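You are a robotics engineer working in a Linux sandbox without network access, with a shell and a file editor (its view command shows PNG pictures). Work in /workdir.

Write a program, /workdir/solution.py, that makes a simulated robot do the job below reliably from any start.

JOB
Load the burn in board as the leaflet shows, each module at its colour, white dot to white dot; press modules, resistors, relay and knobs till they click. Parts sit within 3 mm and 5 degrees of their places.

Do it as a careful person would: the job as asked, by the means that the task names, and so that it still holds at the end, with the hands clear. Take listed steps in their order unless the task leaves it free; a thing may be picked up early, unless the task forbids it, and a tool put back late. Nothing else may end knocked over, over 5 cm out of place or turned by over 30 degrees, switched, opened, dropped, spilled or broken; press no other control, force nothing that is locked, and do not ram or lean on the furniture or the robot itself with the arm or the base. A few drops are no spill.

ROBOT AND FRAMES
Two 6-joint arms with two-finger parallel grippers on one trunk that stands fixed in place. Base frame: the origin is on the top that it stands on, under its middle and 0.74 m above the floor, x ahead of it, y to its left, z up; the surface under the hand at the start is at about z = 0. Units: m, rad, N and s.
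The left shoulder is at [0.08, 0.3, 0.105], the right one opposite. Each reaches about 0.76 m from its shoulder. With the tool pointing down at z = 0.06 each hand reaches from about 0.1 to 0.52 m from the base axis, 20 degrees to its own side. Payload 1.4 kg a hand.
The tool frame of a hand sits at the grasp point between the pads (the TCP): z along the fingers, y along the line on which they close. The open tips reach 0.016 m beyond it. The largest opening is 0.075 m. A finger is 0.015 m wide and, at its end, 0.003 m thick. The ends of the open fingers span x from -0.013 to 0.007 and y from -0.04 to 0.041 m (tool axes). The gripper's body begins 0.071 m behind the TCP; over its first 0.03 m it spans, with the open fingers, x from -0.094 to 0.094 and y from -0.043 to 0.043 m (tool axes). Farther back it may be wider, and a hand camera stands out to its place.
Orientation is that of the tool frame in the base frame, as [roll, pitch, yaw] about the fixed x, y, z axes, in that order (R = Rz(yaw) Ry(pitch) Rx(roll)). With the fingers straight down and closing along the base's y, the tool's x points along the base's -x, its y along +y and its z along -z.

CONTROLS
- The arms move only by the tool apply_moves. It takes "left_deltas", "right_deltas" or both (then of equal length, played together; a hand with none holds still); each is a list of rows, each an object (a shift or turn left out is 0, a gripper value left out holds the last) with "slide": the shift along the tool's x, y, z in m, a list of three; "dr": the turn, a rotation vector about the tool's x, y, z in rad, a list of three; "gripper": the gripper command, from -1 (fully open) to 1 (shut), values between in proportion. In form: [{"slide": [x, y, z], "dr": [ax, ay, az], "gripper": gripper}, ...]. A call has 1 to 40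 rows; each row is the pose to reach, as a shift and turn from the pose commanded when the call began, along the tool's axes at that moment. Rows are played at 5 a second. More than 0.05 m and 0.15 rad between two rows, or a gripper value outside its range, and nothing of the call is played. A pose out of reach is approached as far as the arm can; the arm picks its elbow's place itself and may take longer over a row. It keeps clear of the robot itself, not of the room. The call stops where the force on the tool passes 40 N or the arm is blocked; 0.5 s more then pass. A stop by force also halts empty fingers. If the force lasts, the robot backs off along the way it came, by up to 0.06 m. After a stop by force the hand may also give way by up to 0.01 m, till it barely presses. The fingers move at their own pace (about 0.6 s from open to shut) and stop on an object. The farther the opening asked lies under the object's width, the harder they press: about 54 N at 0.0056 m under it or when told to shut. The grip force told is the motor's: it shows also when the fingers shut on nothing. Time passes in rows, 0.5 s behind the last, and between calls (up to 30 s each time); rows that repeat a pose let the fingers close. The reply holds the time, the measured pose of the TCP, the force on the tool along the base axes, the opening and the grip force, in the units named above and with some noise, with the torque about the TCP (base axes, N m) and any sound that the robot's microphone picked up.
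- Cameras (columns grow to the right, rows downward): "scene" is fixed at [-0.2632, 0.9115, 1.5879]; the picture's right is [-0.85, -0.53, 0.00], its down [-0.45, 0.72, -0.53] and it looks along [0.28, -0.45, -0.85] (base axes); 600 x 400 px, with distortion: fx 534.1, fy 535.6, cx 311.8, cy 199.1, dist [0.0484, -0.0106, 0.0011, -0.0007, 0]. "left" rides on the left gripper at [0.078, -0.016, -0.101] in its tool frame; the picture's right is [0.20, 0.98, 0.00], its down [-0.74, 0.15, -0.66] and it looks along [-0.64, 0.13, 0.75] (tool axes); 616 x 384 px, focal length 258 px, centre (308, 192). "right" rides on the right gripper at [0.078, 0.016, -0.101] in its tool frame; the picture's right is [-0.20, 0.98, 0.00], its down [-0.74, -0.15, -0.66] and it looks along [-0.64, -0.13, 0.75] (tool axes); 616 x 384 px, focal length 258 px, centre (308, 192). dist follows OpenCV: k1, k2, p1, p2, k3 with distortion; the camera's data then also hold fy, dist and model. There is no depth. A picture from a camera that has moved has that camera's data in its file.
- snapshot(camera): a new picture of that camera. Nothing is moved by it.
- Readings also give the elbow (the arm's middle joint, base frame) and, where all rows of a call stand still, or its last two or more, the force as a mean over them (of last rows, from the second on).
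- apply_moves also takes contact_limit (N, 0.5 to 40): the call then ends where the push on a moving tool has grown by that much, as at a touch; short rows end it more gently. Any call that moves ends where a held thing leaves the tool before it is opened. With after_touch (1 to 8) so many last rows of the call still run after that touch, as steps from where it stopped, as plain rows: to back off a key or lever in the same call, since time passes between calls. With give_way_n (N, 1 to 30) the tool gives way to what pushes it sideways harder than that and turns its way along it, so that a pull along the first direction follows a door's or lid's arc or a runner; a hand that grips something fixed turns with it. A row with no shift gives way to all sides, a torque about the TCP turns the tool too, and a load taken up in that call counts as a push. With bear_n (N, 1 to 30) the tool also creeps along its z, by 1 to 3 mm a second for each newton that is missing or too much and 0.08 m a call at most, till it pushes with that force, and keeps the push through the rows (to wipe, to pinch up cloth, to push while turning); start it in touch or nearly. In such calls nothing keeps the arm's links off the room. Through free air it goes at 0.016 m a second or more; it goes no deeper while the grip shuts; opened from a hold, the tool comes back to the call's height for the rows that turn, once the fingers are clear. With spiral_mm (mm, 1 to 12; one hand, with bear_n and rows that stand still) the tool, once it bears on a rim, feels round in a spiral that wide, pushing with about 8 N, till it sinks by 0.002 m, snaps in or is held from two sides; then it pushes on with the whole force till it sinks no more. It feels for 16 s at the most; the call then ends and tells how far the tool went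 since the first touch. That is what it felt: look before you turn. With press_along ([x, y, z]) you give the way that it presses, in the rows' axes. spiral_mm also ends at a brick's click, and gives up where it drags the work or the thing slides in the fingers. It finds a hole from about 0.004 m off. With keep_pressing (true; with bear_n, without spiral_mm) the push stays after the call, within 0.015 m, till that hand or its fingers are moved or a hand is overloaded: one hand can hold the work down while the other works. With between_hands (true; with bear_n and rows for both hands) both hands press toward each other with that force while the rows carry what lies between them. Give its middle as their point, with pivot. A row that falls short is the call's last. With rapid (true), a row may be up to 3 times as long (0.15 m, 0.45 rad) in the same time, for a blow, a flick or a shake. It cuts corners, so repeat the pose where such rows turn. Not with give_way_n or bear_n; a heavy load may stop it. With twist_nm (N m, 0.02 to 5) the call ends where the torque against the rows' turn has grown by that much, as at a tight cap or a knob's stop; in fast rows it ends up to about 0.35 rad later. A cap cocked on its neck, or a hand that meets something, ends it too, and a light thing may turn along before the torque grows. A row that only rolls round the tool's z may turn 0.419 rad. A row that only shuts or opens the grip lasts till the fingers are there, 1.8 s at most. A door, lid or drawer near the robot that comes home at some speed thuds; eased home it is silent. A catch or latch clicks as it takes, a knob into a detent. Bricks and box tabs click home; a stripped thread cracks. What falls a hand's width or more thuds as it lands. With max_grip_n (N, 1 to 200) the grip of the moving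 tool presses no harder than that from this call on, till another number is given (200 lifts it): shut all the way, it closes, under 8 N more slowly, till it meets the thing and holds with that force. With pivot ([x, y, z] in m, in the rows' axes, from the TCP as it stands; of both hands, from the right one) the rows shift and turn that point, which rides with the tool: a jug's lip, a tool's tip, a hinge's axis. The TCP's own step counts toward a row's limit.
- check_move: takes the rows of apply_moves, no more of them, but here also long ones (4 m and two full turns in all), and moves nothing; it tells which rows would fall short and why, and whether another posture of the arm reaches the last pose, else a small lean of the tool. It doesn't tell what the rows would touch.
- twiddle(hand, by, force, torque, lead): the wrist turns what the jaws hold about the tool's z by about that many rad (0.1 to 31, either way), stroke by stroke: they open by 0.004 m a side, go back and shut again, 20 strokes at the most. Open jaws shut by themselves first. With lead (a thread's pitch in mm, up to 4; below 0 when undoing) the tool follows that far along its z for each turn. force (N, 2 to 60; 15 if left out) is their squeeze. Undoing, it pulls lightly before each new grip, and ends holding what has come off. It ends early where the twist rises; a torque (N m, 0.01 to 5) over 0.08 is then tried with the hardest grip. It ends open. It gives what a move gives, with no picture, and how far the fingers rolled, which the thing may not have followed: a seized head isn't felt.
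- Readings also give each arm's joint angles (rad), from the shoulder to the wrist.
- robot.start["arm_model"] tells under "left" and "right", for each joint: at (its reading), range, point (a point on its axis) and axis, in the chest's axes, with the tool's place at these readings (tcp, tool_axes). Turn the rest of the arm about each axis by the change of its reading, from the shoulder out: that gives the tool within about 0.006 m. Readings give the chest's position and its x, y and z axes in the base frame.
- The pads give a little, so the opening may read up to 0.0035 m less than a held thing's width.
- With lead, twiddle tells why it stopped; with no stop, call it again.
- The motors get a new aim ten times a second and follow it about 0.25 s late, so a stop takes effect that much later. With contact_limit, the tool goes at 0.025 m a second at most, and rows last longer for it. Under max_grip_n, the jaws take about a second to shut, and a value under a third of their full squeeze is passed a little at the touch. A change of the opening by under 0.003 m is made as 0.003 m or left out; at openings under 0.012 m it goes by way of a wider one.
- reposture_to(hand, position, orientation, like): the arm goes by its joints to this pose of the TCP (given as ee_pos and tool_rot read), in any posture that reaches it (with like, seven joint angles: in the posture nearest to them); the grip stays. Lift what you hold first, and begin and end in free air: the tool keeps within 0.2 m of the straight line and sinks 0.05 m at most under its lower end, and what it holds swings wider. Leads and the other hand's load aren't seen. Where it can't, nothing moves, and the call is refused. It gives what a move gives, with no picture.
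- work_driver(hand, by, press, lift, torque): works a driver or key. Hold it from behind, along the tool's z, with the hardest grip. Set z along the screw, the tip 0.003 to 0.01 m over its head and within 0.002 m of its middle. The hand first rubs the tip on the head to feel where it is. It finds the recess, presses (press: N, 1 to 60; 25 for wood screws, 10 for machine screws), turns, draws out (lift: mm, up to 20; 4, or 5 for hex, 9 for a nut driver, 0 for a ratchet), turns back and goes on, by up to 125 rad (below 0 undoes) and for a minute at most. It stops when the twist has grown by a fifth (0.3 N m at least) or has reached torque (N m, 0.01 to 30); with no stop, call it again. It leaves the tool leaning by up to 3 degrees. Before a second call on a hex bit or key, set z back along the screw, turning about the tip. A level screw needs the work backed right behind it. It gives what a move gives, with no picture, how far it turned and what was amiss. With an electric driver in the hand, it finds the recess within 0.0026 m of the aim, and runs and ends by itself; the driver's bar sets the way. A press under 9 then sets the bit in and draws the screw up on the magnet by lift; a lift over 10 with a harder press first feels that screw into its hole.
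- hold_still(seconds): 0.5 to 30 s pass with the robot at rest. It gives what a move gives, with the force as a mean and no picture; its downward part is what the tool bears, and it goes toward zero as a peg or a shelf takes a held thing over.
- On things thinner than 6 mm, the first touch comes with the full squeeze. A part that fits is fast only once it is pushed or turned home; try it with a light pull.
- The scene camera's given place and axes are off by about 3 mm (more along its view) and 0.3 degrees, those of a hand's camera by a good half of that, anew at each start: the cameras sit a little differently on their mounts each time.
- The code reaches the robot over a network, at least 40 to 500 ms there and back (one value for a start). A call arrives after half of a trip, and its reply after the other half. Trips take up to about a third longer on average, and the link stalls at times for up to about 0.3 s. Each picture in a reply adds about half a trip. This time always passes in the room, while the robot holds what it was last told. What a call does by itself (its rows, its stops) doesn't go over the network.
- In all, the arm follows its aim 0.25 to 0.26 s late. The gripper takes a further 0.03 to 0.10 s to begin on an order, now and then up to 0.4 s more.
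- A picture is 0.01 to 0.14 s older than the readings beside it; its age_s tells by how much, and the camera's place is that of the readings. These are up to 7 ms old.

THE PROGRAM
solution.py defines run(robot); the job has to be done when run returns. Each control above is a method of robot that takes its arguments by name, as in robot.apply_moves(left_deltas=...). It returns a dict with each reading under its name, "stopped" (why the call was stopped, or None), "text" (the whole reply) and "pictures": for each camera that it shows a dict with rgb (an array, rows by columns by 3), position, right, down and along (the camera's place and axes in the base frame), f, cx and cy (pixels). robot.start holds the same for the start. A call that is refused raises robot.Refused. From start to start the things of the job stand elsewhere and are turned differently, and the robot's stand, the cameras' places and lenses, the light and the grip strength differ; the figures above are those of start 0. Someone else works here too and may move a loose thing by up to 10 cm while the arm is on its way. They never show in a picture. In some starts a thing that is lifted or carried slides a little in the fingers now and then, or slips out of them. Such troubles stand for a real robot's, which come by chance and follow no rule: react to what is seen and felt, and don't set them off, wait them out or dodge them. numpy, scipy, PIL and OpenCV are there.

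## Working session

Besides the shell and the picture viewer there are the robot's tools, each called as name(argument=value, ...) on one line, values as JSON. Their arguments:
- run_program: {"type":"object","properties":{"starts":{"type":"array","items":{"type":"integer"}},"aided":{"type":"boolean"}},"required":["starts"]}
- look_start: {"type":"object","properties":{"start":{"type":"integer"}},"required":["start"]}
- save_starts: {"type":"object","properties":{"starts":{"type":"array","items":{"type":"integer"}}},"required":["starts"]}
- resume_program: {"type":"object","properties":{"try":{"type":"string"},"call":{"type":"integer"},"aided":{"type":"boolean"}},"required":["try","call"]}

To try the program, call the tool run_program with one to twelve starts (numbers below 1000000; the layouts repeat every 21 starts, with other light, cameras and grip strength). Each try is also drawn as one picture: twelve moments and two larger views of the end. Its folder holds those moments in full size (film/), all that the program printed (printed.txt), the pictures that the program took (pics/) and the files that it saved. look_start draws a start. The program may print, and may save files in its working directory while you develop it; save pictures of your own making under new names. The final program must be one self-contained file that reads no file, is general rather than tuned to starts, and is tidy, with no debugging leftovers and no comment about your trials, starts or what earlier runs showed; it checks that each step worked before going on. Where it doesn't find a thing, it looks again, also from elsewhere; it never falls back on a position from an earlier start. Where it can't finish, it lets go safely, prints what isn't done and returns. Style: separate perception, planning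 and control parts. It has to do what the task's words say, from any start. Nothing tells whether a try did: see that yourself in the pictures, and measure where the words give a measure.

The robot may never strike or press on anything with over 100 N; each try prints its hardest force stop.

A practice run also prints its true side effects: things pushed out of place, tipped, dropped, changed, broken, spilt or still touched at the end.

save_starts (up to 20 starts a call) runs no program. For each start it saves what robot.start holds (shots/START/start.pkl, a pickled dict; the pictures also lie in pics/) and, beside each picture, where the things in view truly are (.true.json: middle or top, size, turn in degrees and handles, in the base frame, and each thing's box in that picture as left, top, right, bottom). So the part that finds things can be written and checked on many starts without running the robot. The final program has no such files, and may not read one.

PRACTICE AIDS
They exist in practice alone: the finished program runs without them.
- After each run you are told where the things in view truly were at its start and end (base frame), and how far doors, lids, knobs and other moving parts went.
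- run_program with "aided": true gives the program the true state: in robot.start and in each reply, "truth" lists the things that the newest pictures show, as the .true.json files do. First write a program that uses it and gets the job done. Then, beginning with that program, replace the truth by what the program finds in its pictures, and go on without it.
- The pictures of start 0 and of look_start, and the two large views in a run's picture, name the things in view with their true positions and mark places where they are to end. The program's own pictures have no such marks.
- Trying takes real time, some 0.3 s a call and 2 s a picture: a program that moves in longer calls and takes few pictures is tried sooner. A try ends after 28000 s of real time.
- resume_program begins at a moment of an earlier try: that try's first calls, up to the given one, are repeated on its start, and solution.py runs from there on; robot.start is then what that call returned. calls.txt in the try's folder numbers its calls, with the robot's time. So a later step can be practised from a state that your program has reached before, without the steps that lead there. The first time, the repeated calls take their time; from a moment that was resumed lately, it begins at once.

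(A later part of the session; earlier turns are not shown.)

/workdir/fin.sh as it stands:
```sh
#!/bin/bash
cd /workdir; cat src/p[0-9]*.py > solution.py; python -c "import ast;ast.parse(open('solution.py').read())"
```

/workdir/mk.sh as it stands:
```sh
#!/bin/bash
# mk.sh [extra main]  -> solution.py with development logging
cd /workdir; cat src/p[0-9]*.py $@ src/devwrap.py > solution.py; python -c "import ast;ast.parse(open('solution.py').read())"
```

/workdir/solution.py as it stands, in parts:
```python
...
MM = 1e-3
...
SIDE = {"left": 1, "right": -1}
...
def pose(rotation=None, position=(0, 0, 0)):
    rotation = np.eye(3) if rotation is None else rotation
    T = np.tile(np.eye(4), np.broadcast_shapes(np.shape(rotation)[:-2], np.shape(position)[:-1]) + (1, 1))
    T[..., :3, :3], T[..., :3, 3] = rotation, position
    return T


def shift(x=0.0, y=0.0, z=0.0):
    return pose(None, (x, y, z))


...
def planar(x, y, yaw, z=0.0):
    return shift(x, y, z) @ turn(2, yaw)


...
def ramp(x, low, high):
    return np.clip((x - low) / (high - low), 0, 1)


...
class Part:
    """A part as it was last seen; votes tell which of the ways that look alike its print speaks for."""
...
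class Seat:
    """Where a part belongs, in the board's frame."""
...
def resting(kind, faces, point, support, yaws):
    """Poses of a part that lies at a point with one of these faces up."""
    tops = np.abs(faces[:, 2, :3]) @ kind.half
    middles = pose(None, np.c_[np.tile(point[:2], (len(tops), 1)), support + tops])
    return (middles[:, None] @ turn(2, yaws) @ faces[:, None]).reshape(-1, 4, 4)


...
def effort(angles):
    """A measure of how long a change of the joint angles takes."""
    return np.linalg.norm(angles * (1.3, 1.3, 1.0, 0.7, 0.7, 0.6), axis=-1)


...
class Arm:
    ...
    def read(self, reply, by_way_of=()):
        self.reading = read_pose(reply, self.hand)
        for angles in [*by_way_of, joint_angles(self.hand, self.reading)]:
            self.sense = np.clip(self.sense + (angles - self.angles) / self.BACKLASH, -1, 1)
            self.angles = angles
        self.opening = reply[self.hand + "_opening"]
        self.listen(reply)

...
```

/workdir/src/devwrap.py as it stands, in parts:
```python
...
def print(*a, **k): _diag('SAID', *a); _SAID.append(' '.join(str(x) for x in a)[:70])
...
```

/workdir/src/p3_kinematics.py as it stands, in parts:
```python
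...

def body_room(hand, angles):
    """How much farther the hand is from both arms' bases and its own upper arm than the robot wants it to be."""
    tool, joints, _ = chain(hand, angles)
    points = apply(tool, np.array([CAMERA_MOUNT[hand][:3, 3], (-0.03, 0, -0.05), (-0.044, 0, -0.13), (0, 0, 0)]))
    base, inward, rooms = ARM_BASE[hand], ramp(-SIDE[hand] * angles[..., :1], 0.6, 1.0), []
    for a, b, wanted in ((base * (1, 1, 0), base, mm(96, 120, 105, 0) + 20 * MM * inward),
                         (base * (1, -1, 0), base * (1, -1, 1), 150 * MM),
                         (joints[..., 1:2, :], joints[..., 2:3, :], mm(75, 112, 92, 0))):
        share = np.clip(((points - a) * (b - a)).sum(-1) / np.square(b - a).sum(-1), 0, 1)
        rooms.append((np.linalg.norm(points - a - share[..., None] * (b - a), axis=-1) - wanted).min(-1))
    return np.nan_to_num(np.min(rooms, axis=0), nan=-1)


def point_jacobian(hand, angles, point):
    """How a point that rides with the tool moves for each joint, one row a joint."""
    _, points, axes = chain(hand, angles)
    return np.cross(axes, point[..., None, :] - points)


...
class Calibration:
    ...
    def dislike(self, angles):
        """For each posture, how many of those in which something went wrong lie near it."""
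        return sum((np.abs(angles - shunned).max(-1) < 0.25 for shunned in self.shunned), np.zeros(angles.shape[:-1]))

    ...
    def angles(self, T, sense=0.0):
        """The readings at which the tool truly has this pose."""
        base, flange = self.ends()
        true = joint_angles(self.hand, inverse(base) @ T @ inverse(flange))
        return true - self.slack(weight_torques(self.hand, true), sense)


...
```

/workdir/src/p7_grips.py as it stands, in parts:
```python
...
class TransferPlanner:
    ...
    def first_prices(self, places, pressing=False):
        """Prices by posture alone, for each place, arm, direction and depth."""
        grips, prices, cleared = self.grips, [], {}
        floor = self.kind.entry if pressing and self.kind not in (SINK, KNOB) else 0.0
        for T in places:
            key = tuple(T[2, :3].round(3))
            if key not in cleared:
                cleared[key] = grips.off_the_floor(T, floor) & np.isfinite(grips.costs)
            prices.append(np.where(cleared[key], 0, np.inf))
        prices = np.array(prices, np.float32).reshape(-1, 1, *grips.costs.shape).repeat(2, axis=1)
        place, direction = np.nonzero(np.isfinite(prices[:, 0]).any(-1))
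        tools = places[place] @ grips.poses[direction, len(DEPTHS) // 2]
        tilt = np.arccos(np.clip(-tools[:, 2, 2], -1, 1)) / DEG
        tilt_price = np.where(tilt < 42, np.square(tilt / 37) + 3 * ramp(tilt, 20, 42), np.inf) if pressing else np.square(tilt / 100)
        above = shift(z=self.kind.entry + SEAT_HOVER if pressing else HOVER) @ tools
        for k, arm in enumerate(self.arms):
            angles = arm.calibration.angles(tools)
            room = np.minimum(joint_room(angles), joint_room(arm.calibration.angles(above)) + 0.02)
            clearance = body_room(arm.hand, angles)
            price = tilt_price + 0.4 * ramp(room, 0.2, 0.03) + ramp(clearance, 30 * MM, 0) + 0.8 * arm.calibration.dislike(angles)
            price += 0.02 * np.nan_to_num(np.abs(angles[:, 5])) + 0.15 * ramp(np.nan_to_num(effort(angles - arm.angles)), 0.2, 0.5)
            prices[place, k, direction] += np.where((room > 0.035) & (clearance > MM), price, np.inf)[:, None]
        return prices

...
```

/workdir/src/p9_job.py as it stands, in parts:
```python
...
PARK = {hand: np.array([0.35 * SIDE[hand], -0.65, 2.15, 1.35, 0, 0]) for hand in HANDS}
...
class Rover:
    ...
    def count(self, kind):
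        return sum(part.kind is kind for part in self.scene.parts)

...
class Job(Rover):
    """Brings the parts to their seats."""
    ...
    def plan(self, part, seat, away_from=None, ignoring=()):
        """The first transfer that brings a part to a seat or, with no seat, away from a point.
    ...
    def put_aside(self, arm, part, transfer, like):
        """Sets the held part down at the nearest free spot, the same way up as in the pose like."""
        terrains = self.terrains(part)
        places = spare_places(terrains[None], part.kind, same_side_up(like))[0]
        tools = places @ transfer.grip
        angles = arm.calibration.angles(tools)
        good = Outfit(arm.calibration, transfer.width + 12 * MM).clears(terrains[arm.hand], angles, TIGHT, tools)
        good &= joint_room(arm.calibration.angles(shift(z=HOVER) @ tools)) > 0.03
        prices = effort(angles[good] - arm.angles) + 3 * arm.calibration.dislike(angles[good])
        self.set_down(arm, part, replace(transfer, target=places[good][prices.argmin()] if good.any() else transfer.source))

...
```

View /workdir/runs/038_start118/pics/000_scene.png

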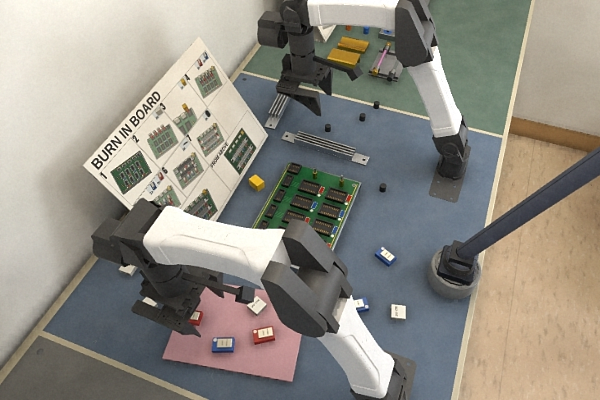

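```bash
cd /workdir && grep -H -i "robot's body\|robot itself\|own body" runs/0[123]*/printed.txt | cut -c1-260; echo; for r in 035_start104 030_start83 023_start62 026_start80 032_start100 032_start104; do echo == $r; grep -i "fell short\|stopped" runs/$r/printed.txt | cut -c1-200 | head -4; done; cat tmp/near.py | head -70; grep -n "def ramp" -A4 src/p1_geometry.py; sed -n 186,296p src/p7_grips.py
```

```text
runs/011_start0/printed.txt:   call 51 apply_moves {'left hand out of reach, approached as far as the arm can': "row 8 (row 8: the arm would meet the robot's body; short by 0.019 m and 0.0 rad)"}
runs/011_start0/printed.txt:   the left arm stopped: ["row 8 (row 8: the arm would meet the robot's body; short by 0.019 m and 0.0 rad)"]
runs/011_start0/printed.txt:   call 55 apply_moves {'left hand out of reach, approached as far as the arm can': "row 1 (row 1: the arm would meet the robot's body; short by 0.016 m and 0.0 rad)"}
runs/011_start0/printed.txt:   the left arm stopped: ["row 1 (row 1: the arm would meet the robot's body; short by 0.016 m and 0.0 rad)"]
runs/011_start0/printed.txt:   call 59 apply_moves {'left hand out of reach, approached as far as the arm can': "row 1 (row 1: the arm would meet the robot's body; short by 0.018 m and 0.0 rad)"}
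runs/011_start0/printed.txt:   the left arm stopped: ["row 1 (row 1: the arm would meet the robot's body; short by 0.018 m and 0.0 rad)"]
runs/011_start0/printed.txt:   call 63 apply_moves {'left hand out of reach, approached as far as the arm can': "row 1 (row 1: the arm would meet the robot's body; short by 0.02 m and 0.0 rad)"}
runs/011_start0/printed.txt:   the left arm stopped: ["row 1 (row 1: the arm would meet the robot's body; short by 0.02 m and 0.0 rad)"]
runs/011_start0/printed.txt:   call 67 apply_moves {'left hand out of reach, approached as far as the arm can': "row 2 (row 2: the arm would meet the robot's body; short by 0.027 m and 0.035 rad)"}
runs/011_start0/printed.txt:   the left arm stopped: ["row 2 (row 2: the arm would meet the robot's body; short by 0.027 m and 0.035 rad)"]
runs/011_start0/printed.txt:   call 71 apply_moves {'left hand out of reach, approached as far as the arm can': "row 1 (row 1: the arm would meet the robot's body; short by 0.009 m and 0.017 rad)"}
runs/011_start0/printed.txt:   the left arm stopped: ["row 1 (row 1: the arm would meet the robot's body; short by 0.009 m and 0.017 rad)"]
runs/011_start0/printed.txt:   call 75 apply_moves {'left hand out of reach, approached as far as the arm can': "row 1 (row 1: the arm would meet the robot's body; short by 0.007 m and 0.0 rad)"}
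runs/011_start0/printed.txt:   the left arm stopped: ["row 1 (row 1: the arm would meet the robot's body; short by 0.007 m and 0.0 rad)"]
runs/011_start0/printed.txt:   call 79 apply_moves {'left hand out of reach, approached as far as the arm can': "row 1 (row 1: the arm would meet the robot's body; short by 0.009 m and 0.0 rad)"}
runs/011_start0/printed.txt:   the left arm stopped: ["row 1 (row 1: the arm would meet the robot's body; short by 0.009 m and 0.0 rad)"]
runs/012_start0/printed.txt:170 left hand would fall short: row 1, 2, 3, 4, 5, 6, 7, 8, 9, 10, 11, 12, 13, 14, 15, 16, 17, 18, 19, 20, 21, 22, 23, 24, 25, 26, 27, 28, 29, 30, 31, 32, 33, 34, 35, 36, 37, 38 (row 1: the arm would meet the robot's body; short by 
runs/013_start0/printed.txt:   call 135 apply_moves {'right hand out of reach, approached as far as the arm can': "row 1 (row 1: the arm would meet the robot's body; short by 0.004 m and 0.017 rad)", 'stops so far': 2}
runs/013_start0/printed.txt:   the right arm stopped: ["row 1 (row 1: the arm would meet the robot's body; short by 0.004 m and 0.017 rad)"]
runs/021_start58/printed.txt:up10 left hand would fall short: row 1 (row 1: the arm would meet the robot's body; short by 0.01 m and 0.0 rad; no clear posture reaches the last pose from here; it does with the tool turned by [-0.209, -
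runs/021_start58/printed.txt:up25 left hand would fall short: row 1 (row 1: the arm would meet the robot's body; short by 0.025 m and 0.0 rad; no clear posture reaches the last pose from here; it does with the tool turned by [-0.209, 
runs/021_start58/printed.txt:up45 left hand would fall short: row 1 (row 1: the arm would meet the robot's body; short by 0.046 m and 0.0 rad; another posture of the arm reaches the last pose)
runs/021_start58/printed.txt:up100 left hand would fall short: row 1 (row 1: the arm would meet the robot's body; short by 0.101 m and 0.0 rad; another posture of the arm reaches the last pose)
runs/021_start58/printed.txt:mx left hand would fall short: row 1 (row 1: the arm would meet the robot's body; short by 0.02 m and 0.0 rad; no clear posture reaches the last pose from here)
runs/021_start58/printed.txt:my left hand would fall short: row 1 (row 1: the arm would meet the robot's body; short by 0.02 m and 0.0 rad; no clear posture reaches the last pose from here)
runs/023_start67/printed.txt:knob 3: the right arm fell short: row 2 (row 2: the arm would meet the robot's body; short by 0.006 m and 0.017 rad)
runs/023_start67/printed.txt:knob 3: the right arm fell short: row 3 (row 3: the arm would meet the robot's body; short by 0.003 m and 0.0 rad)
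runs/023_start69/printed.txt:resistor 3: the left arm fell short: row 32 (row 32: the arm would meet the robot's body; short by 0.008 m and 0.017 rad)
runs/024_start71/printed.txt:resistor 3: the right arm fell short: row 29 (row 29: the arm would meet the robot's body; short by 0.004 m and 0.035 rad)
runs/024_start72/printed.txt:knob 3: the left arm fell short: row 28 (row 28: the arm would meet the robot's body; short by 0.012 m and 0.105 rad)
runs/026_start78/printed.txt:relay 1: the right arm fell short: row 16 (row 16: the arm would meet the robot's body; short by 0.002 m and 0.07 rad)
runs/026_start80/printed.txt:resistor 2: the right arm fell short: row 3 (row 3: the arm would meet the robot's body; short by 0.003 m and 0.0 rad)
runs/026_start80/printed.txt:resistor 4: the left arm fell short: row 1 (row 1: the arm would meet the robot's body; short by 0.007 m and 0.017 rad)
runs/026_start80/printed.txt:resistor 4: the left arm fell short: row 1 (row 1: the arm would meet the robot's body; short by 0.005 m and 0.0 rad)
runs/032_start101/printed.txt:resistor 3: the left arm fell short: row 1 (row 1: the arm would meet the robot's body; short by 0.007 m and 0.017 rad)
runs/032_start102/printed.txt:relay 1: the right arm fell short: row 26 (row 26: the arm would meet the robot's body; short by 0.003 m and 0.07 rad)
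runs/032_start104/printed.txt:resistor 3: the left arm fell short: stopped in row 28 (left hand): the arm was blocked (arm near the robot's body); the commanded pose is now the measured one
runs/032_start104/printed.txt:resistor 3: the left arm fell short: row 2 (row 2: the arm would meet the robot's body; short by 0.014 m and 0.017 rad)
runs/032_start104/printed.txt:resistor 3: the left arm fell short: row 17 (row 17: the arm would meet the robot's body; short by 0.004 m and 0.017 rad)
runs/032_start104/printed.txt:resistor 3: the left arm fell short: row 21 (row 21: the arm would meet the robot's body; short by 0.004 m and 0.017 rad)
runs/032_start104/printed.txt:resistor 3: the left arm fell short: row 21 (row 21: the arm would meet the robot's body; short by 0.003 m and 0.017 rad)
runs/032_start104/printed.txt:resistor 4: the left arm fell short: row 21 (row 21: the arm would meet the robot's body; short by 0.01 m and 0.017 rad)
runs/032_start104/printed.txt:resistor 4: the left arm fell short: row 22 (row 22: the arm would meet the robot's body; short by 0.012 m and 0.035 rad)
runs/032_start99/printed.txt:relay 1: the right arm fell short: row 16 (row 16: the arm would meet the robot's body; short by 0.002 m and 0.052 rad)
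runs/036_start109/printed.txt:knob 3: the right arm fell short: row 6 (row 6: the arm would meet the robot's body; short by 0.003 m and 0.0 rad)
runs/037_start111/printed.txt:resistor 3: the left arm fell short: row 1 (row 1: the arm would meet the robot's body; short by 0.006 m and 0.017 rad)
runs/037_start111/printed.txt:heat sink 1: the right arm fell short: row 8 (row 8: the arm would meet the robot's body; short by 0.006 m and 0.0 rad)
runs/037_start111/printed.txt:heat sink 1: the right arm fell short: row 3 (row 3: the arm would meet the robot's body; short by 0.007 m and 0.0 rad)
runs/037_start111/printed.txt:heat sink 1: the right arm fell short: row 2 (row 2: the arm would meet the robot's body; short by 0.007 m and 0.017 rad)
runs/037_start111/printed.txt:heat sink 1: the right arm fell short: row 1 (row 1: the arm would meet the robot's body; short by 0.004 m and 0.017 rad)
runs/037_start111/printed.txt:heat sink 1: the left arm fell short: row 3 (row 3: the arm would meet the robot's body; short by 0.006 m and 0.0 rad)
runs/037_start113/printed.txt:resistor 2: the right arm fell short: row 30 (row 30: the arm would meet the robot's body; short by 0.011 m and 0.122 rad)
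runs/038_start117/printed.txt:resistor 4: the right arm fell short: row 5 (row 5: the arm would meet the robot's body; short by 0.006 m and 0.0 rad)
runs/038_start118/printed.txt:resistor 4: the left arm fell short: stopped in row 9 (left hand): the force on the tool passed its limit at 42 N (the readings are from after the stop) (hand on the robot's body); the commanded pose is now the measured one
runs/038_start120/printed.txt:relay 1: the right arm fell short: row 16 (row 16: the arm would meet the robot's body; short by 0.003 m and 0.087 rad)
runs/038_start122/printed.txt:resistor 2: the right arm fell short: row 1 (row 1: the arm would meet the robot's body; short by 0.007 m and 0.035 rad)

== 035_start104
== 030_start83
== 023_start62
== 026_start80
resistor 2: the right arm fell short: row 3 (row 3: the arm would meet the robot's body; short by 0.003 m and 0.0 rad)
resistor 4: the left arm fell short: row 1 (row 1: the arm would meet the robot's body; short by 0.007 m and 0.017 rad)
resistor 4: the left arm fell short: row 1 (row 1: the arm would meet the robot's body; short by 0.005 m and 0.0 rad)
== 032_start100
== 032_start104
resistor 3: the left arm fell short: stopped in row 28 (left hand): the arm was blocked (arm near the robot's body); the commanded pose is now the measured one
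resistor 3: the left arm fell short: row 2 (row 2: the arm would meet the robot's body; short by 0.014 m and 0.017 rad)
resistor 3: the left arm fell short: row 17 (row 17: the arm would meet the robot's body; short by 0.004 m and 0.017 rad)
resistor 3: the left arm fell short: row 21 (row 21: the arm would meet the robot's body; short by 0.004 m and 0.017 rad)
import sys,pickle,time,types
sys.path.insert(0,'/workdir')
import importlib.util
spec=importlib.util.spec_from_file_location('S','/workdir/solution.py');S=importlib.util.module_from_spec(spec);sys.modules['S']=S;spec.loader.exec_module(S)
import numpy as np
np.set_printoptions(precision=3,suppress=True,linewidth=200)
class R: 
    start=pickle.load(open('/workdir/shots/0/start.pkl','rb'))
    class Refused(Exception): pass
def job():
    j=S.Job(R());sc=j.scene
    sc.board=S.planar(0.346,-0.03,-np.pi/2,S.BOARD_TOP);sc.bench=S.shift(0.346,-0.03);sc.slack=0.;sc.surveyed=True
    sc.mat=S.planar(0.38,0.196,0);sc.leaflet=None
    for h,a in j.arms.items(): a.angles=S.PARK[h].copy()
    return j
def seat(kind):
    return S.Seat('x',kind,S.shift(0.024,S.RESISTOR_ROW,S.SOCKET_FLOOR+kind.half[2]))
if __name__=='__main__':
    j=job()
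    K=S.RESISTOR
    print(K.half,K.lies.shape)
    for (x,y,yaw) in [(0.141,0.31,-171),(0.155,0.316,-96),(0.176,0.382,-170),(0.141,0.31,-90),(0.16,0.31,-171),(0.18,0.31,-171)]:
        for f in range(len(K.lies)):
            T=S.resting(K,K.lies[[f]],np.array([x,y,0]),0,np.array([yaw*S.DEG]))[0]
            if abs(T[2,3]-.006)>.001: continue
            p=S.Part(K,T,2.0,np.zeros(len(K.same_look)));j.scene.parts=[p]
            t0=time.time();t=j.plan(p,seat(K))
            print(x,y,yaw,f,None if t is None else (t.hand,round(float(t.cost),2),t.final,(T@t.onset)[:3,2],j.arms[t.hand].calibration.angles(T@t.onset)),round(time.time()-t0,1))
            break
        for room, beside, price in GRADES:
            open_ones = np.isfinite(self.prices[place, k, direction]) & np.isinf(extra)
            if place in self.at_seat:
                beside, room = RELEASE_GAP, (min(room[0], 4), *room[1:])
            beside += 18 * MM * np.linalg.norm(self.skews.get(place, 0))
            if open_ones.any():
                outfit = Outfit(arm.calibration, min(width + 2 * beside, WIDEST))
                open_ones[open_ones] = outfit.clears(self.terrains[arm.hand], angles[open_ones], room, tools[open_ones])
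                extra[open_ones], gaps[open_ones] = price, beside
        if place not in self.at_seat:
            eyes = (shift(z=HOVER) @ tools @ CAMERA_MOUNT[arm.hand])[:, :3, 3]
            extra += 3 * ~self.terrains[None].clears(np.linspace(self.places[place][:3, 3], eyes, 40, axis=1), 0, 0)
        self.prices[place, k, direction] += extra
        self.gaps[place, k, direction] = gaps
        return False

    def cheapest(self):
        """The price of the best chain by the present table, and its transfers as (from, to, arm, direction, depth)."""
        prices = self.prices.reshape(len(self.places), -1)
        holding = 1 + np.tile(self.grips.costs.ravel(), 2).astype(np.float32)
        used = np.flatnonzero(np.isfinite(holding) & np.isfinite(prices).any(0))
        prices, holding = prices[:, used], holding[used]
        reached = np.full(len(self.places), np.inf, np.float32)
        reached[self.at_source] = 0
        best, steps = (np.inf, []), []
        for _ in range(4):
            live = np.flatnonzero(np.isfinite(reached))
            if not len(live) or not len(used) or reached.min() + 1 > best[0]:
                break
            taking = reached[live, None] + prices[live]
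            leaving = taking.min(0) + holding + prices
            reached, left_at = leaving.min(1), np.arange(len(leaving))
            better = reached[self.leaning] < reached[self.tipped] + 0.3
            left_at[self.tipped[better]] = self.leaning[better]
            reached = reached[left_at]
            reached[self.leaning] = np.inf
            steps.append((live[taking.argmin(0)], leaving.argmin(1), left_at))
            end = self.at_goal[reached[self.at_goal].argmin()]
            if reached[end] < best[0]:
                best = (reached[end], [])
                for origins, choices, left_at in steps[::-1]:
                    end = left_at[end]
                    grip = choices[end]
                    best[1].insert(0, (origins[grip], end, *np.unravel_index(used[grip], self.prices.shape[1:])))
                    end = origins[grip]
            reached[self.at_goal] = reached[self.at_source] = np.inf
        return best

    def solve(self):
        for _ in range(400):
            cost, chain_of = self.cheapest()
            visits = [(place, k, direction) for a, b, k, direction, _ in chain_of for place in (a, b)]
            if all([self.check(*visit) for visit in visits]):
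                return cost, chain_of
            for place, k, _ in visits:
                for direction in np.flatnonzero(np.isfinite(self.prices[place, k]).any(-1)):
                    self.check(place, k, direction)
        return np.inf, []

    def first_transfer(self):
        """The transfer to begin with, or None."""
        cost, chain_of = self.solve()
        if cost > 2.7:
            self.add_spots()
            cost, chain_of = self.solve()
        if cost > 8:
            self.add_skews()
            cost, chain_of = self.solve()
        if not chain_of:
            return None
        start, end, k, direction, depth = chain_of[0]
        width, grip = self.grips.widths[direction], self.grips.poses[direction, depth]
        askew = inverse(self.source) @ self.places[start]
        own = askew @ from_vector(np.r_[0, 0, 0, -self.skews.get(start, 0 * UP)])
        return Transfer(HANDS[k], askew @ grip, own @ grip, width, min(width + 2 * self.gaps[start, k, direction][depth], WIDEST),
                        self.source, self.places[end] @ inverse(own), end in self.at_seat, cost)


def fingertip_poses(point, tilts, step=30):
    """Tool poses, some degrees apart, that put the ends of the shut fingers on a point, and the tilt of each."""
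    tilts, ways, rolls = (angles.ravel() * DEG for angles in np.meshgrid(tilts, np.arange(0, 360, step), np.arange(0, 360, step)))
    return pose(None, point) @ turn(2, ways) @ turn(1, tilts) @ turn(2, rolls) @ DOWN @ shift(z=-14.4 * MM), tilts


def pressing_pose(arms, terrains, point):
    """The hand and the tool pose with which shut fingertips press best on a point, or None twice."""
    tools, tilts = fingertip_poses(point, np.arange(0, 36, 5))
    prices = []
    for hand in HANDS:
        angles = arms[hand].calibration.angles(tools)
        good = Outfit(arms[hand].calibration, 0.0).clears(terrains[hand], angles, ROOMY, tools)
        good &= joint_room(arms[hand].calibration.angles(shift(z=HOVER) @ tools)) > 0.03
        prices.append(np.where(good, tilts + 0.3 * ramp(joint_room(angles), 0.2, 0) + 0.02 * np.abs(angles[:, 5]), np.inf))
    k, best = np.unravel_index(np.argmin(prices), np.shape(prices))
    return (HANDS[k], tools[best]) if np.isfinite(prices[k][best]) else (None, None)


@dataclass
class Stroke:
    """One arm, with its tool at this pose, bears on a point of a part's top and slides it along a way."""
    hand: str
    tool: np.ndarray
    point: np.ndarray
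    way: np.ndarray


def base_distance(points):
    return np.min([np.linalg.norm((points - ARM_BASE[hand])[..., :2], axis=-1) for hand in HANDS], axis=0)


def handiness(ground, points):
```

```bash
cd /workdir && grep -n "\.cost\b" src/p9_job.py src/p7_grips.py && cp -r src src_bak12 && PYTHONPATH=tmp python - <<'E'
import re
p='src/p3_kinematics.py'; s=open(p).read()
a='''def body_room(hand, angles):
'''
b='''def turned_in(hand, angles):
    """From 0 to 1: how far an arm is swung round toward the other one."""
    return ramp(-SIDE[hand] * angles[..., 0], 0.6, 1.0)


def body_room(hand, angles):
'''
assert s.count(a)==1; s=s.replace(a,b)
a='ARM_BASE[hand], ramp(-SIDE[hand] * angles[..., :1], 0.6, 1.0), []'
assert s.count(a)==1; s=s.replace(a,'ARM_BASE[hand], turned_in(hand, angles)[..., None], []')
a='''def point_jacobian('''
b='''def crowding(hand, angles):
    """A price for a hand that comes near the robot; it is steep where the arm folds in beside its own base."""
    room = body_room(hand, angles)
    return ramp(room, 30 * MM, 0) + 1.5 * np.nan_to_num(turned_in(hand, angles)) * ramp(room, 50 * MM, 30 * MM)


def point_jacobian('''
assert s.count(a)==1; s=s.replace(a,b)
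open(p,'w').write(s)
p='src/p7_grips.py'; s=open(p).read()
a='''            clearance = body_room(arm.hand, angles)
            price = tilt_price + 0.4 * ramp(room, 0.2, 0.03) + ramp(clearance, 30 * MM, 0) + 0.8'''
b='''            clearance = body_room(arm.hand, angles)
            price = tilt_price + 0.4 * ramp(room, 0.2, 0.03) + crowding(arm.hand, angles) + 0.8'''
assert s.count(a)==1; s=s.replace(a,b)
open(p,'w').write(s)
p='src/p9_job.py'; s=open(p).read()
a='prices = effort(angles[good] - arm.angles) + 3 * arm.calibration.dislike(angles[good])'
b='prices = effort(angles[good] - arm.angles) + 3 * arm.calibration.dislike(angles[good]) + crowding(arm.hand, angles[good])'
assert s.count(a)==1; s=s.replace(a,b)
open(p,'w').write(s)
E
./mk.sh; python tmp/undef.py; ./fin.sh; diff final_v5.py solution.py
cat > tmp/cmp6.py <<'E'
import sys,pickle,time,importlib.util,numpy as np
from multiprocessing import Pool
np.set_printoptions(precision=2,suppress=True,linewidth=200)
def load(n,p):
    spec=importlib.util.spec_from_file_location(n,p);S=importlib.util.module_from_spec(spec);sys.modules[n]=S;spec.loader.exec_module(S);return S
A=load('A','/workdir/final_v5.py');B=load('B','/workdir/solution.py')
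class R:
    start=pickle.load(open('/workdir/shots/0/start.pkl','rb'))
    class Refused(Exception): pass
def one(seed):
    out=[]
    for S in (A,B):
        rng=np.random.default_rng(seed)
        j=S.Job(R());sc=j.scene
        sc.board=S.planar(0.33+rng.uniform(-.03,.03),-0.03,-np.pi/2+rng.uniform(-.15,.15),S.BOARD_TOP);sc.bench=S.shift(sc.board[0,3],-0.03);sc.slack=0.;sc.surveyed=True
        sc.mat=S.planar(0.38,0.196,0);sc.leaflet=None
        for h,a in j.arms.items(): a.angles=S.PARK[h].copy()
        K=S.RESISTOR
        parts=[]
        while len(parts)<3:
            x,y,yaw=rng.uniform(.15,.225),rng.uniform(-.05,.28),rng.uniform(-3.14,3.14)
            if any(np.hypot(x-p.pose[0,3],y-p.pose[1,3])<.05 for p in parts): continue
            for f in range(len(K.lies)):
                T=S.resting(K,K.lies[[f]],np.array([x,y,0]),0,np.array([yaw]))[0]
                if abs(T[2,3]-.006)<=.001: break
            parts.append(S.Part(K,T,2.0,np.zeros(len(K.same_look))))
        sc.parts=parts;p=parts[0]
        seat=S.Seat('x',K,S.shift(0.024,S.RESISTOR_ROW,S.SOCKET_FLOOR+K.half[2]))
        t0=time.process_time();t=j.plan(p,seat);dt=time.process_time()-t0
        if t is None: out.append('None');continue
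        c=j.arms[t.hand].calibration
        q=[c.angles(p.pose@t.onset),c.angles(t.target@t.grip)]
        out.append('%5s c%.2f %s rooms %3.0f(%+.1f) %3.0f(%+.1f) to %s %.1fs'%(t.hand,t.cost,'F' if t.final else '-',S.body_room(t.hand,q[0])*1e3,q[0][0],S.body_room(t.hand,q[1])*1e3,q[1][0],t.target[:2,3],dt))
    return '%s  %s | %s'%(p.pose[:2,3],*out)
if __name__=='__main__':
    with Pool() as P:
        for l in P.map(one,range(32)): print(l)
E
nproc; time OMP_NUM_THREADS=1 timeout 200 python tmp/cmp6.py
```

```text
src/p9_job.py:374:        cramped = transfer.cost > 6 and base_distance(part.pose[:3, 3]) < 0.13
undefined set()
unused []
write-only attributes set()
unknown attributes set()
589a590,594
> def turned_in(hand, angles):
>     """From 0 to 1: how far an arm is swung round toward the other one."""
>     return ramp(-SIDE[hand] * angles[..., 0], 0.6, 1.0)
> 
> 
594c599
<     base, inward, rooms = ARM_BASE[hand], ramp(-SIDE[hand] * angles[..., :1], 0.6, 1.0), []
---
>     base, inward, rooms = ARM_BASE[hand], turned_in(hand, angles)[..., None], []
602a608,613
> def crowding(hand, angles):
>     """A price for a hand that comes near the robot; it is steep where the arm folds in beside its own base."""
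>     room = body_room(hand, angles)
>     return ramp(room, 30 * MM, 0) + 1.5 * np.nan_to_num(turned_in(hand, angles)) * ramp(room, 50 * MM, 30 * MM)
> 
> 
1881c1892
<             price = tilt_price + 0.4 * ramp(room, 0.2, 0.03) + ramp(clearance, 30 * MM, 0) + 0.8 * arm.calibration.dislike(angles)
---
>             price = tilt_price + 0.4 * ramp(room, 0.2, 0.03) + crowding(arm.hand, angles) + 0.8 * arm.calibration.dislike(angles)
2892c2903
<         prices = effort(angles[good] - arm.angles) + 3 * arm.calibration.dislike(angles[good])
---
>         prices = effort(angles[good] - arm.angles) + 3 * arm.calibration.dislike(angles[good]) + crowding(arm.hand, angles[good])
2
[ 0.15 -0.04]  right c5.08 - rooms 127(+1.1) 147(+0.1) to [ 0.44 -0.26] 3.7s | right c5.08 - rooms 127(+1.1) 147(+0.1) to [ 0.44 -0.26] 3.9s
[0.16 0.26]   left c4.01 - rooms  16(+0.1)  65(-1.1) to [0.15 0.01] 1.7s |  left c4.01 - rooms  16(+0.1)  65(-1.1) to [0.15 0.01] 1.8s
[ 0.21 -0.02]  None | None
[0.21 0.14]   left c5.00 - rooms  33(-0.8)  80(-1.3) to [0.15 0.04] 1.5s | right c5.18 - rooms  60(+1.2) 205(-0.0) to [ 0.51 -0.3 ] 1.7s
[ 0.22 -0.02]   left c3.64 - rooms 124(-1.2)  95(-0.5) to [0.15 0.11] 3.2s | right c3.65 - rooms 105(+1.4) 155(+0.2) to [ 0.43 -0.25] 2.9s
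[0.19 0.04]  right c3.61 - rooms 142(+1.0) 101(+0.1) to [ 0.26 -0.42] 1.1s | right c3.61 - rooms 142(+1.0) 101(+0.1) to [ 0.26 -0.42] 1.2s
[0.18 0.07]  right c3.50 - rooms 109(+1.2) 101(+0.1) to [ 0.26 -0.42] 1.1s | right c3.50 - rooms 109(+1.2) 101(+0.1) to [ 0.26 -0.42] 1.3s
[0.21 0.02]   left c5.17 - rooms 172(-1.2)  75(-0.9) to [0.15 0.14] 3.7s |  left c5.18 - rooms 172(-1.2) 163(-0.5) to [0.33 0.19] 5.4s
[0.17 0.21]   left c4.15 - rooms  10(-1.5) 125(-1.3) to [ 0.19 -0.04] 1.1s |  left c5.16 - rooms  33(-0.2) 161(-0.6) to [0.33 0.2 ] 2.8s
[0.2  0.21]   left c5.14 - rooms  32(-0.8) 106(-0.4) to [0.33 0.19] 2.0s |  left c5.16 - rooms  31(-0.3) 106(-0.4) to [0.33 0.19] 1.6s
[ 0.21 -0.  ]   left c3.82 - rooms 100(-1.0) 142(-0.8) to [ 0.15 -0.01] 3.0s |  left c3.82 - rooms 100(-1.0) 142(-0.8) to [ 0.15 -0.01] 3.5s
[ 0.2  -0.04]  right c6.74 - rooms 104(+1.3) 101(+0.5) to [ 0.29 -0.25] 2.5s | right c6.74 - rooms 104(+1.3) 101(+0.5) to [ 0.29 -0.25] 2.7s
[0.16 0.01]   left c4.37 - rooms 169(-0.9) 152(+0.2) to [0.33 0.2 ] 6.8s |  left c4.37 - rooms 169(-0.9) 152(+0.2) to [0.33 0.2 ] 6.7s
[0.21 0.04]  right c5.16 - rooms 145(+1.1)  59(+0.0) to [ 0.29 -0.3 ] 1.6s | right c5.16 - rooms 145(+1.1)  59(+0.0) to [ 0.29 -0.3 ] 1.8s
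[0.2  0.23]   left c5.13 - rooms  42(-0.2) 107(-0.4) to [0.33 0.19] 1.6s |  left c5.14 - rooms  42(-0.2) 107(-0.4) to [0.33 0.19] 1.7s
[ 0.18 -0.04]   left c3.61 - rooms 112(-1.3)  79(-0.4) to [0.18 0.11] 2.5s |  left c3.61 - rooms 112(-1.3)  79(-0.4) to [0.18 0.11] 2.8s
[0.16 0.06]   left c3.58 - rooms  36(-1.4)  75(-0.5) to [0.15 0.09] 3.1s |  left c4.59 - rooms  36(-1.4)  75(-0.5) to [0.15 0.09] 3.3s
[0.19 0.07]  right c5.12 - rooms  88(+1.2)  57(+0.3) to [ 0.29 -0.25] 1.5s | right c5.12 - rooms  88(+1.2)  57(+0.3) to [ 0.29 -0.25] 1.9s
[ 0.17 -0.02]  right c3.50 - rooms  53(+1.1) 101(+0.1) to [ 0.26 -0.42] 1.1s | right c3.50 - rooms  53(+1.1) 101(+0.1) to [ 0.26 -0.42] 1.3s
[ 0.17 -0.03]   left c5.07 - rooms 115(-1.2) 106(-0.4) to [0.33 0.19] 2.0s |  left c5.07 - rooms 115(-1.2) 106(-0.4) to [0.33 0.19] 2.3s
[0.16 0.12]   left c3.58 - rooms  65(-0.3)  46(-1.3) to [ 0.15 -0.14] 2.0s |  left c3.84 - rooms  65(-0.4) 240(-0.7) to [ 0.48 -0.14] 2.4s
[ 0.2  -0.02]  right c3.57 - rooms  95(+1.5) 125(+0.2) to [ 0.41 -0.26] 1.0s | right c3.57 - rooms  95(+1.5) 125(+0.2) to [ 0.41 -0.26] 1.1s
[0.16 0.17]   left c3.87 - rooms  23(-0.3)  46(-0.2) to [0.2  0.12] 3.0s |  left c3.87 - rooms  23(-0.3)  46(-0.2) to [0.2  0.12] 2.9s
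[ 0.16 -0.01]  right c5.10 - rooms 123(+1.2)  59(-0.5) to [ 0.26 -0.42] 2.1s | right c5.10 - rooms 123(+1.2)  59(-0.5) to [ 0.26 -0.42] 2.1s
[0.19 0.12]   left c5.03 - rooms 109(-0.8) 107(-0.4) to [0.33 0.19] 1.5s |  left c5.03 - rooms 109(-0.8) 107(-0.4) to [0.33 0.19] 1.7s
[0.17 0.07]  right c3.44 - rooms 106(+1.2) 101(+0.1) to [ 0.26 -0.42] 1.2s | right c3.44 - rooms 106(+1.2) 101(+0.1) to [ 0.26 -0.42] 1.3s
[0.16 0.19]   left c4.32 - rooms   5(-1.8)  94(-1.2) to [ 0.15 -0.08] 1.8s |  left c5.15 - rooms  38(-0.6) 162(-0.2) to [0.33 0.19] 4.2s
[0.16 0.06]  right c3.83 - rooms 114(+1.3) 101(+0.1) to [ 0.26 -0.42] 1.4s | right c3.83 - rooms 114(+1.3) 101(+0.1) to [ 0.26 -0.42] 1.5s
[ 0.21 -0.04]  right c3.63 - rooms 114(+0.8) 101(+0.1) to [ 0.26 -0.42] 1.1s | right c3.63 - rooms 114(+0.8) 101(+0.1) to [ 0.26 -0.42] 1.2s
[0.19 0.04]   left c6.43 - rooms  72(-1.2)  87(-1.2) to [ 0.15 -0.02] 2.6s |  left c6.43 - rooms  72(-1.2)  87(-1.2) to [ 0.15 -0.02] 2.3s
[0.16 0.15]   left c3.48 - rooms  33(-1.7)  45(-1.3) to [ 0.15 -0.14] 1.7s |  left c4.69 - rooms  39(-1.5) 156(+0.1) to [0.33 0.19] 3.2s
[0.2  0.11]   left c3.64 - rooms  38(-1.2)  35(-1.9) to [0.15 0.13] 2.4s |  left c4.87 - rooms  37(-1.2)  80(-1.5) to [ 0.21 -0.02] 2.5s
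real	1m36.558s
user	2m48.964s
sys	0m2.236s
```

run_program(starts=[139,125,138,132,143,134], aided=false)

```text
start 139: the program ran to its end; ended at 1628 s after 808 calls; force stops 0; side effects: none; picture: runs/039_start139/film.png
truly, at the start (base frame, m): heat sink middle [0.38, -0.255, 0.011], turned -2.0 degrees; heat sink middle [0.552, -0.389, 0.011], turned 94.0 degrees; red hybrid module middle [0.314, 0.261, 0.015], turned 123.0 degrees; blue hybrid module middle [0.143, 0.004, 0.009], turned 66.0 degrees; blue hybrid module middle [0.378, 0.306, 0.015], turned 112.0 degrees; red hybrid module middle [0.473, 0.166, 0.009], turned -8.0 degrees; blue hybrid module middle [0.498, 0.237, 0.015], turned 9.0 degrees; red hybrid module middle [0.463, 0.279, 0.015], turned 101.0 degrees; blue hybrid module middle [0.164, 0.135, 0.009], turned -57.0 degrees; red hybrid module middle [0.302, 0.155, 0.013], turned 140.0 degrees; load resistor middle [0.645, 0.226, 0.006], turned 0.0 degrees; load resistor middle [0.084, 0.121, 0.006], turned 104.0 degrees; load resistor middle [0.559, 0.288, 0.006], turned 165.0 degrees; load resistor middle [0.352, 0.212, 0.012], turned 70.0 degrees; push knob middle [0.395, -0.323, 0.009], turned 52.0 degrees; push knob middle [0.321, -0.396, 0.009], turned -105.0 degrees
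truly, at the end (base frame, m): heat sink middle [0.362, -0.029, 0.052], turned 90.0 degrees; heat sink middle [0.295, -0.031, 0.052], turned 90.0 degrees; red hybrid module middle [0.362, -0.006, 0.033], turned -89.0 degrees; blue hybrid module middle [0.294, -0.054, 0.033], turned -90.0 degrees; blue hybrid module middle [0.362, 0.042, 0.033], turned -89.0 degrees; red hybrid module middle [0.362, -0.102, 0.033], turned -89.0 degrees; blue hybrid module middle [0.294, -0.006, 0.033], turned -89.0 degrees; red hybrid module middle [0.294, 0.042, 0.033], turned -90.0 degrees; blue hybrid module middle [0.362, -0.054, 0.033], turned -90.0 degrees; red hybrid module middle [0.294, -0.102, 0.033], turned -90.0 degrees; load resistor middle [0.418, -0.102, 0.038], turned 90.0 degrees; load resistor middle [0.418, -0.054, 0.038], turned 90.0 degrees; load resistor middle [0.418, 0.042, 0.038], turned 90.0 degrees; load resistor middle [0.418, -0.006, 0.038], turned 90.0 degrees; push knob middle [0.294, 0.078, 0.056], turned -140.0 degrees; push knob middle [0.362, 0.078, 0.056], turned -56.0 degrees
the board is loaded

start 125: the program ran to its end; ended at 1546 s after 802 calls; force stops 0; side effects: none; picture: runs/039_start125/film.png
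truly, at the start (base frame, m): heat sink middle [0.389, -0.196, 0.011], turned 165.0 degrees; heat sink middle [0.316, -0.353, 0.011], turned -19.0 degrees; red hybrid module middle [0.357, 0.335, 0.015], turned -86.0 degrees; blue hybrid module middle [0.309, 0.268, 0.015], turned 174.0 degrees; blue hybrid module middle [0.419, 0.34, 0.015], turned 94.0 degrees; red hybrid module middle [0.423, 0.282, 0.015], turned -86.0 degrees; blue hybrid module middle [0.467, 0.205, 0.009], turned -147.0 degrees; red hybrid module middle [0.51, 0.319, 0.015], turned -94.0 degrees; red hybrid module middle [0.361, 0.277, 0.015], turned -86.0 degrees; load resistor middle [0.155, 0.316, 0.006], turned -96.0 degrees; load resistor middle [0.574, 0.398, 0.006], turned -55.0 degrees; load resistor middle [0.477, 0.107, 0.006], turned -50.0 degrees; load resistor middle [0.59, 0.328, 0.006], turned 166.0 degrees; push knob middle [0.206, 0.073, 0.009], turned 166.0 degrees; push knob middle [0.429, -0.268, 0.009], turned 24.0 degrees; push knob middle [0.317, -0.274, 0.009], turned 98.0 degrees
truly, at the end (base frame, m): heat sink middle [0.362, 0.07, 0.052], turned -90.0 degrees; heat sink middle [0.295, 0.07, 0.052], turned 90.0 degrees; red hybrid module middle [0.294, 0.142, 0.033], turned -90.0 degrees; blue hybrid module middle [0.362, 0.046, 0.033], turned -90.0 degrees; blue hybrid module middle [0.294, 0.094, 0.033], turned -89.0 degrees; red hybrid module middle [0.362, -0.002, 0.033], turned -90.0 degrees; blue hybrid module middle [0.294, 0.046, 0.033], turned -90.0 degrees; red hybrid module middle [0.362, 0.094, 0.033], turned -90.0 degrees; blue hybrid module middle [0.362, 0.142, 0.033], turned -90.0 degrees; red hybrid module middle [0.294, -0.002, 0.033],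 turned -90.0 degrees; load resistor middle [0.418, 0.046, 0.038], turned 90.0 degrees; load resistor middle [0.418, 0.142, 0.038], turned -90.0 degrees; load resistor middle [0.418, -0.002, 0.038], turned -90.0 degrees; load resistor middle [0.418, 0.094, 0.038], turned -90.0 degrees; push knob middle [0.362, 0.178, 0.056], turned -158.0 degrees; push knob middle [0.362, -0.038, 0.056], turned 139.0 degrees
resistor 1: the part has slipped from the left hand
the board is loaded

start 138: the program ran to its end; ended at 1513 s after 783 calls; force stops 0; side effects: none; picture: runs/039_start138/film.png
truly, at the start (base frame, m): heat sink middle [0.474, -0.205, 0.011], turned -100.0 degrees; heat sink middle [0.213, -0.319, 0.011], turned 95.0 degrees; red hybrid module middle [0.357, 0.225, 0.015], turned 98.0 degrees; blue hybrid module middle [0.187, 0.038, 0.009], turned -85.0 degrees; blue hybrid module middle [0.411, 0.175, 0.015], turned 90.0 degrees; red hybrid module middle [0.411, 0.117, 0.015], turned -90.0 degrees; blue hybrid module middle [0.471, 0.076, 0.012], turned -27.0 degrees; red hybrid module middle [0.519, 0.169, 0.012], turned -65.0 degrees; blue hybrid module middle [0.155, 0.097, 0.009], turned -151.0 degrees; red hybrid module middle [0.307, 0.126, 0.015], turned 158.0 degrees; load resistor middle [0.193, 0.177, 0.006], turned -12.0 degrees; load resistor middle [0.284, 0.23, 0.012], turned -29.0 degrees; load resistor middle [0.467, -0.046, 0.006], turned 121.0 degrees; load resistor middle [0.41, 0.263, 0.011], turned 121.0 degrees; push knob middle [0.413, -0.346, 0.009], turned -60.0 degrees; push knob middle [0.313, -0.368, 0.009], turned 18.0 degrees
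truly, at the end (base frame, m): heat sink middle [0.361, -0.081, 0.052], turned 90.0 degrees; heat sink middle [0.294, -0.081, 0.052], turned -90.0 degrees; red hybrid module middle [0.294, -0.008, 0.033], turned -90.0 degrees; blue hybrid module middle [0.294, -0.104, 0.033], turned -90.0 degrees; blue hybrid module middle [0.362, -0.008, 0.033], turned -90.0 degrees; red hybrid module middle [0.294, -0.152, 0.033], turned -90.0 degrees; blue hybrid module middle [0.362, -0.104, 0.033], turned -89.0 degrees; red hybrid module middle [0.362, -0.056, 0.033], turned -90.0 degrees; blue hybrid module middle [0.294, -0.056, 0.033], turned -90.0 degrees; red hybrid module middle [0.362, -0.152, 0.033], turned -89.0 degrees; load resistor middle [0.418, -0.104, 0.038], turned 90.0 degrees; load resistor middle [0.418, -0.056, 0.038], turned -90.0 degrees; load resistor middle [0.418, -0.152, 0.038], turned 90.0 degrees; load resistor middle [0.418, -0.008, 0.038], turned 91.0 degrees; push knob middle [0.362, -0.188, 0.056], turned -3.0 degrees; push knob middle [0.294, -0.188, 0.056], turned 55.0 degrees
red module 3: the part has slipped from the left hand
knob 1: the knob is not where it was
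the board is loaded

start 132: the program ran to its end; ended at 1740 s after 756 calls; force stops 0; side effects: none; picture: runs/039_start132/film.png
truly, at the start (base frame, m): heat sink middle [0.114, -0.166, 0.011], turned -11.0 degrees; heat sink middle [0.564, -0.435, 0.011], turned -11.0 degrees; red hybrid module middle [0.262, 0.211, 0.015], turned -141.0 degrees; blue hybrid module middle [0.245, 0.129, 0.012], turned 86.0 degrees; blue hybrid module middle [0.414, 0.263, 0.015], turned 50.0 degrees; red hybrid module middle [0.411, 0.167, 0.015], turned -90.0 degrees; blue hybrid module middle [0.474, 0.167, 0.015], turned -90.0 degrees; red hybrid module middle [0.401, 0.351, 0.009], turned -102.0 degrees; blue hybrid module middle [0.134, 0.055, 0.009], turned -10.0 degrees; red hybrid module middle [0.348, 0.167, 0.015], turned -90.0 degrees; load resistor middle [0.204, 0.064, 0.006], turned 79.0 degrees; load resistor middle [0.555, 0.307, 0.006], turned 65.0 degrees; load resistor middle [0.476, 0.074, 0.006], turned -156.0 degrees; load resistor middle [0.535, 0.369, 0.006], turned -12.0 degrees; push knob middle [0.303, -0.371, 0.009], turned 54.0 degrees; push knob middle [0.485, -0.198, 0.009], turned 9.0 degrees
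truly, at the end (base frame, m): heat sink middle [0.362, -0.03, 0.052], turned 90.0 degrees; heat sink middle [0.294, -0.029, 0.052], turned 90.0 degrees; red hybrid module middle [0.362, -0.006, 0.033], turned -90.0 degrees; blue hybrid module middle [0.362, -0.054, 0.033], turned -90.0 degrees; blue hybrid module middle [0.362, 0.042, 0.033], turned -90.0 degrees; red hybrid module middle [0.294, -0.102, 0.033], turned -89.0 degrees; blue hybrid module middle [0.294, -0.006, 0.033], turned -90.0 degrees; red hybrid module middle [0.294, 0.042, 0.033], turned -90.0 degrees; blue hybrid module middle [0.294, -0.054, 0.032], turned -90.0 degrees; red hybrid module middle [0.362, -0.102, 0.033], turned -90.0 degrees; load resistor middle [0.418, -0.102, 0.038], turned 90.0 degrees; load resistor middle [0.418, -0.006, 0.038], turned -90.0 degrees; load resistor middle [0.418, -0.054, 0.038], turned 89.0 degrees; load resistor middle [0.418, 0.042, 0.038], turned -90.0 degrees; push knob middle [0.294, -0.138, 0.056], turned 114.0 degrees; push knob middle [0.362, -0.138, 0.056], turned -31.0 degrees
heat sink 1: the right arm fell short: row 9 (row 9: the arm would meet the robot's body; short by 0.006 m and 0.017 rad)
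the board is loaded

start 143: the program ran to its end; ended at 1370 s after 743 calls; force stops 0; side effects: none; picture: runs/039_start143/film.png
truly, at the start (base frame, m): heat sink middle [0.34, -0.198, 0.011], turned -8.0 degrees; heat sink middle [0.264, -0.295, 0.011], turned -1.0 degrees; red hybrid module middle [0.423, 0.367, 0.009], turned 22.0 degrees; blue hybrid module middle [0.411, 0.225, 0.015], turned 90.0 degrees; red hybrid module middle [0.411, 0.167, 0.015], turned -90.0 degrees; blue hybrid module middle [0.482, 0.144, 0.015], turned -148.0 degrees; red hybrid module middle [0.498, 0.21, 0.015], turned 7.0 degrees; blue hybrid module middle [0.264, 0.237, 0.015], turned -1.0 degrees; red hybrid module middle [0.348, 0.167, 0.015], turned -90.0 degrees; load resistor middle [0.63, 0.272, 0.006], turned -3.0 degrees; load resistor middle [0.152, 0.029, 0.006], turned 150.0 degrees; load resistor middle [0.176, 0.382, 0.006], turned -170.0 degrees; push knob middle [0.449, -0.387, 0.009], turned 108.0 degrees; push knob middle [0.172, -0.02, 0.009], turned 173.0 degrees; push knob middle [0.213, -0.443, 0.009], turned -155.0 degrees; push knob middle [0.501, -0.068, 0.009], turned -54.0 degrees
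truly, at the end (base frame, m): heat sink middle [0.361, -0.03, 0.052], turned 90.0 degrees; heat sink middle [0.294, -0.031, 0.052], turned 90.0 degrees; red hybrid module middle [0.294, 0.042, 0.033], turned -90.0 degrees; blue hybrid module middle [0.362, -0.054, 0.033], turned -91.0 degrees; blue hybrid module middle [0.294, -0.006, 0.033], turned -90.0 degrees; red hybrid module middle [0.294, -0.102, 0.033], turned -90.0 degrees; blue hybrid module middle [0.294, -0.054, 0.033], turned -90.0 degrees; red hybrid module middle [0.362, -0.006, 0.033], turned -90.0 degrees; blue hybrid module middle [0.362, 0.042, 0.033], turned -89.0 degrees; red hybrid module middle [0.362, -0.102, 0.033], turned -90.0 degrees; load resistor middle [0.418, -0.006, 0.038], turned -90.0 degrees; load resistor middle [0.418, -0.054, 0.038], turned 90.0 degrees; load resistor middle [0.418, -0.102, 0.038], turned -89.0 degrees; load resistor middle [0.418, 0.042, 0.038], turned 90.0 degrees; push knob middle [0.362, -0.138, 0.056], turned 124.0 degrees; push knob middle [0.362, 0.078, 0.056], turned -93.0 degrees
the board is loaded

start 134: the program ran to its end; ended at 1450 s after 809 calls; force stops 0; side effects: none; picture: runs/039_start134/film.png
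truly, at the start (base frame, m): heat sink middle [0.378, -0.22, 0.011], turned 0.0 degrees; heat sink middle [0.222, -0.383, 0.011], turned 84.0 degrees; red hybrid module middle [0.352, 0.272, 0.015], turned -32.0 degrees; blue hybrid module middle [0.288, 0.142, 0.015], turned -91.0 degrees; blue hybrid module middle [0.411, 0.225, 0.015], turned 90.0 degrees; red hybrid module middle [0.411, 0.167, 0.015], turned -90.0 degrees; blue hybrid module middle [0.5, 0.179, 0.015], turned 104.0 degrees; red hybrid module middle [0.516, 0.237, 0.012], turned -100.0 degrees; blue hybrid module middle [0.242, 0.217, 0.012], turned 36.0 degrees; red hybrid module middle [0.348, 0.167, 0.015], turned -90.0 degrees; load resistor middle [0.402, 0.397, 0.006], turned 179.0 degrees; load resistor middle [0.638, 0.196, 0.006], turned -42.0 degrees; load resistor middle [0.189, 0.116, 0.006], turned 149.0 degrees; load resistor middle [0.557, 0.324, 0.006], turned 7.0 degrees; push knob middle [0.612, -0.353, 0.009], turned -43.0 degrees; push knob middle [0.34, -0.26, 0.009], turned -8.0 degrees
truly, at the end (base frame, m): heat sink middle [0.362, -0.031, 0.052], turned 90.0 degrees; heat sink middle [0.293, -0.031, 0.052], turned -90.0 degrees; red hybrid module middle [0.294, 0.042, 0.033], turned -90.0 degrees; blue hybrid module middle [0.294, -0.054, 0.033], turned -90.0 degrees; blue hybrid module middle [0.362, 0.042, 0.033], turned -90.0 degrees; red hybrid module middle [0.362, -0.102, 0.033], turned -90.0 degrees; blue hybrid module middle [0.362, -0.054, 0.033], turned -89.0 degrees; red hybrid module middle [0.362, -0.006, 0.033], turned -90.0 degrees; blue hybrid module middle [0.294, -0.006, 0.033], turned -91.0 degrees; red hybrid module middle [0.294, -0.102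, 0.033], turned -90.0 degrees; load resistor middle [0.418, 0.042, 0.038], turned 90.0 degrees; load resistor middle [0.418, -0.054, 0.038], turned 90.0 degrees; load resistor middle [0.418, -0.102, 0.038], turned -90.0 degrees; load resistor middle [0.418, -0.006, 0.038], turned 90.0 degrees; push knob middle [0.362, -0.138, 0.056], turned -68.0 degrees; push knob middle [0.294, 0.078, 0.056], turned 142.0 degrees
the board is loaded
```

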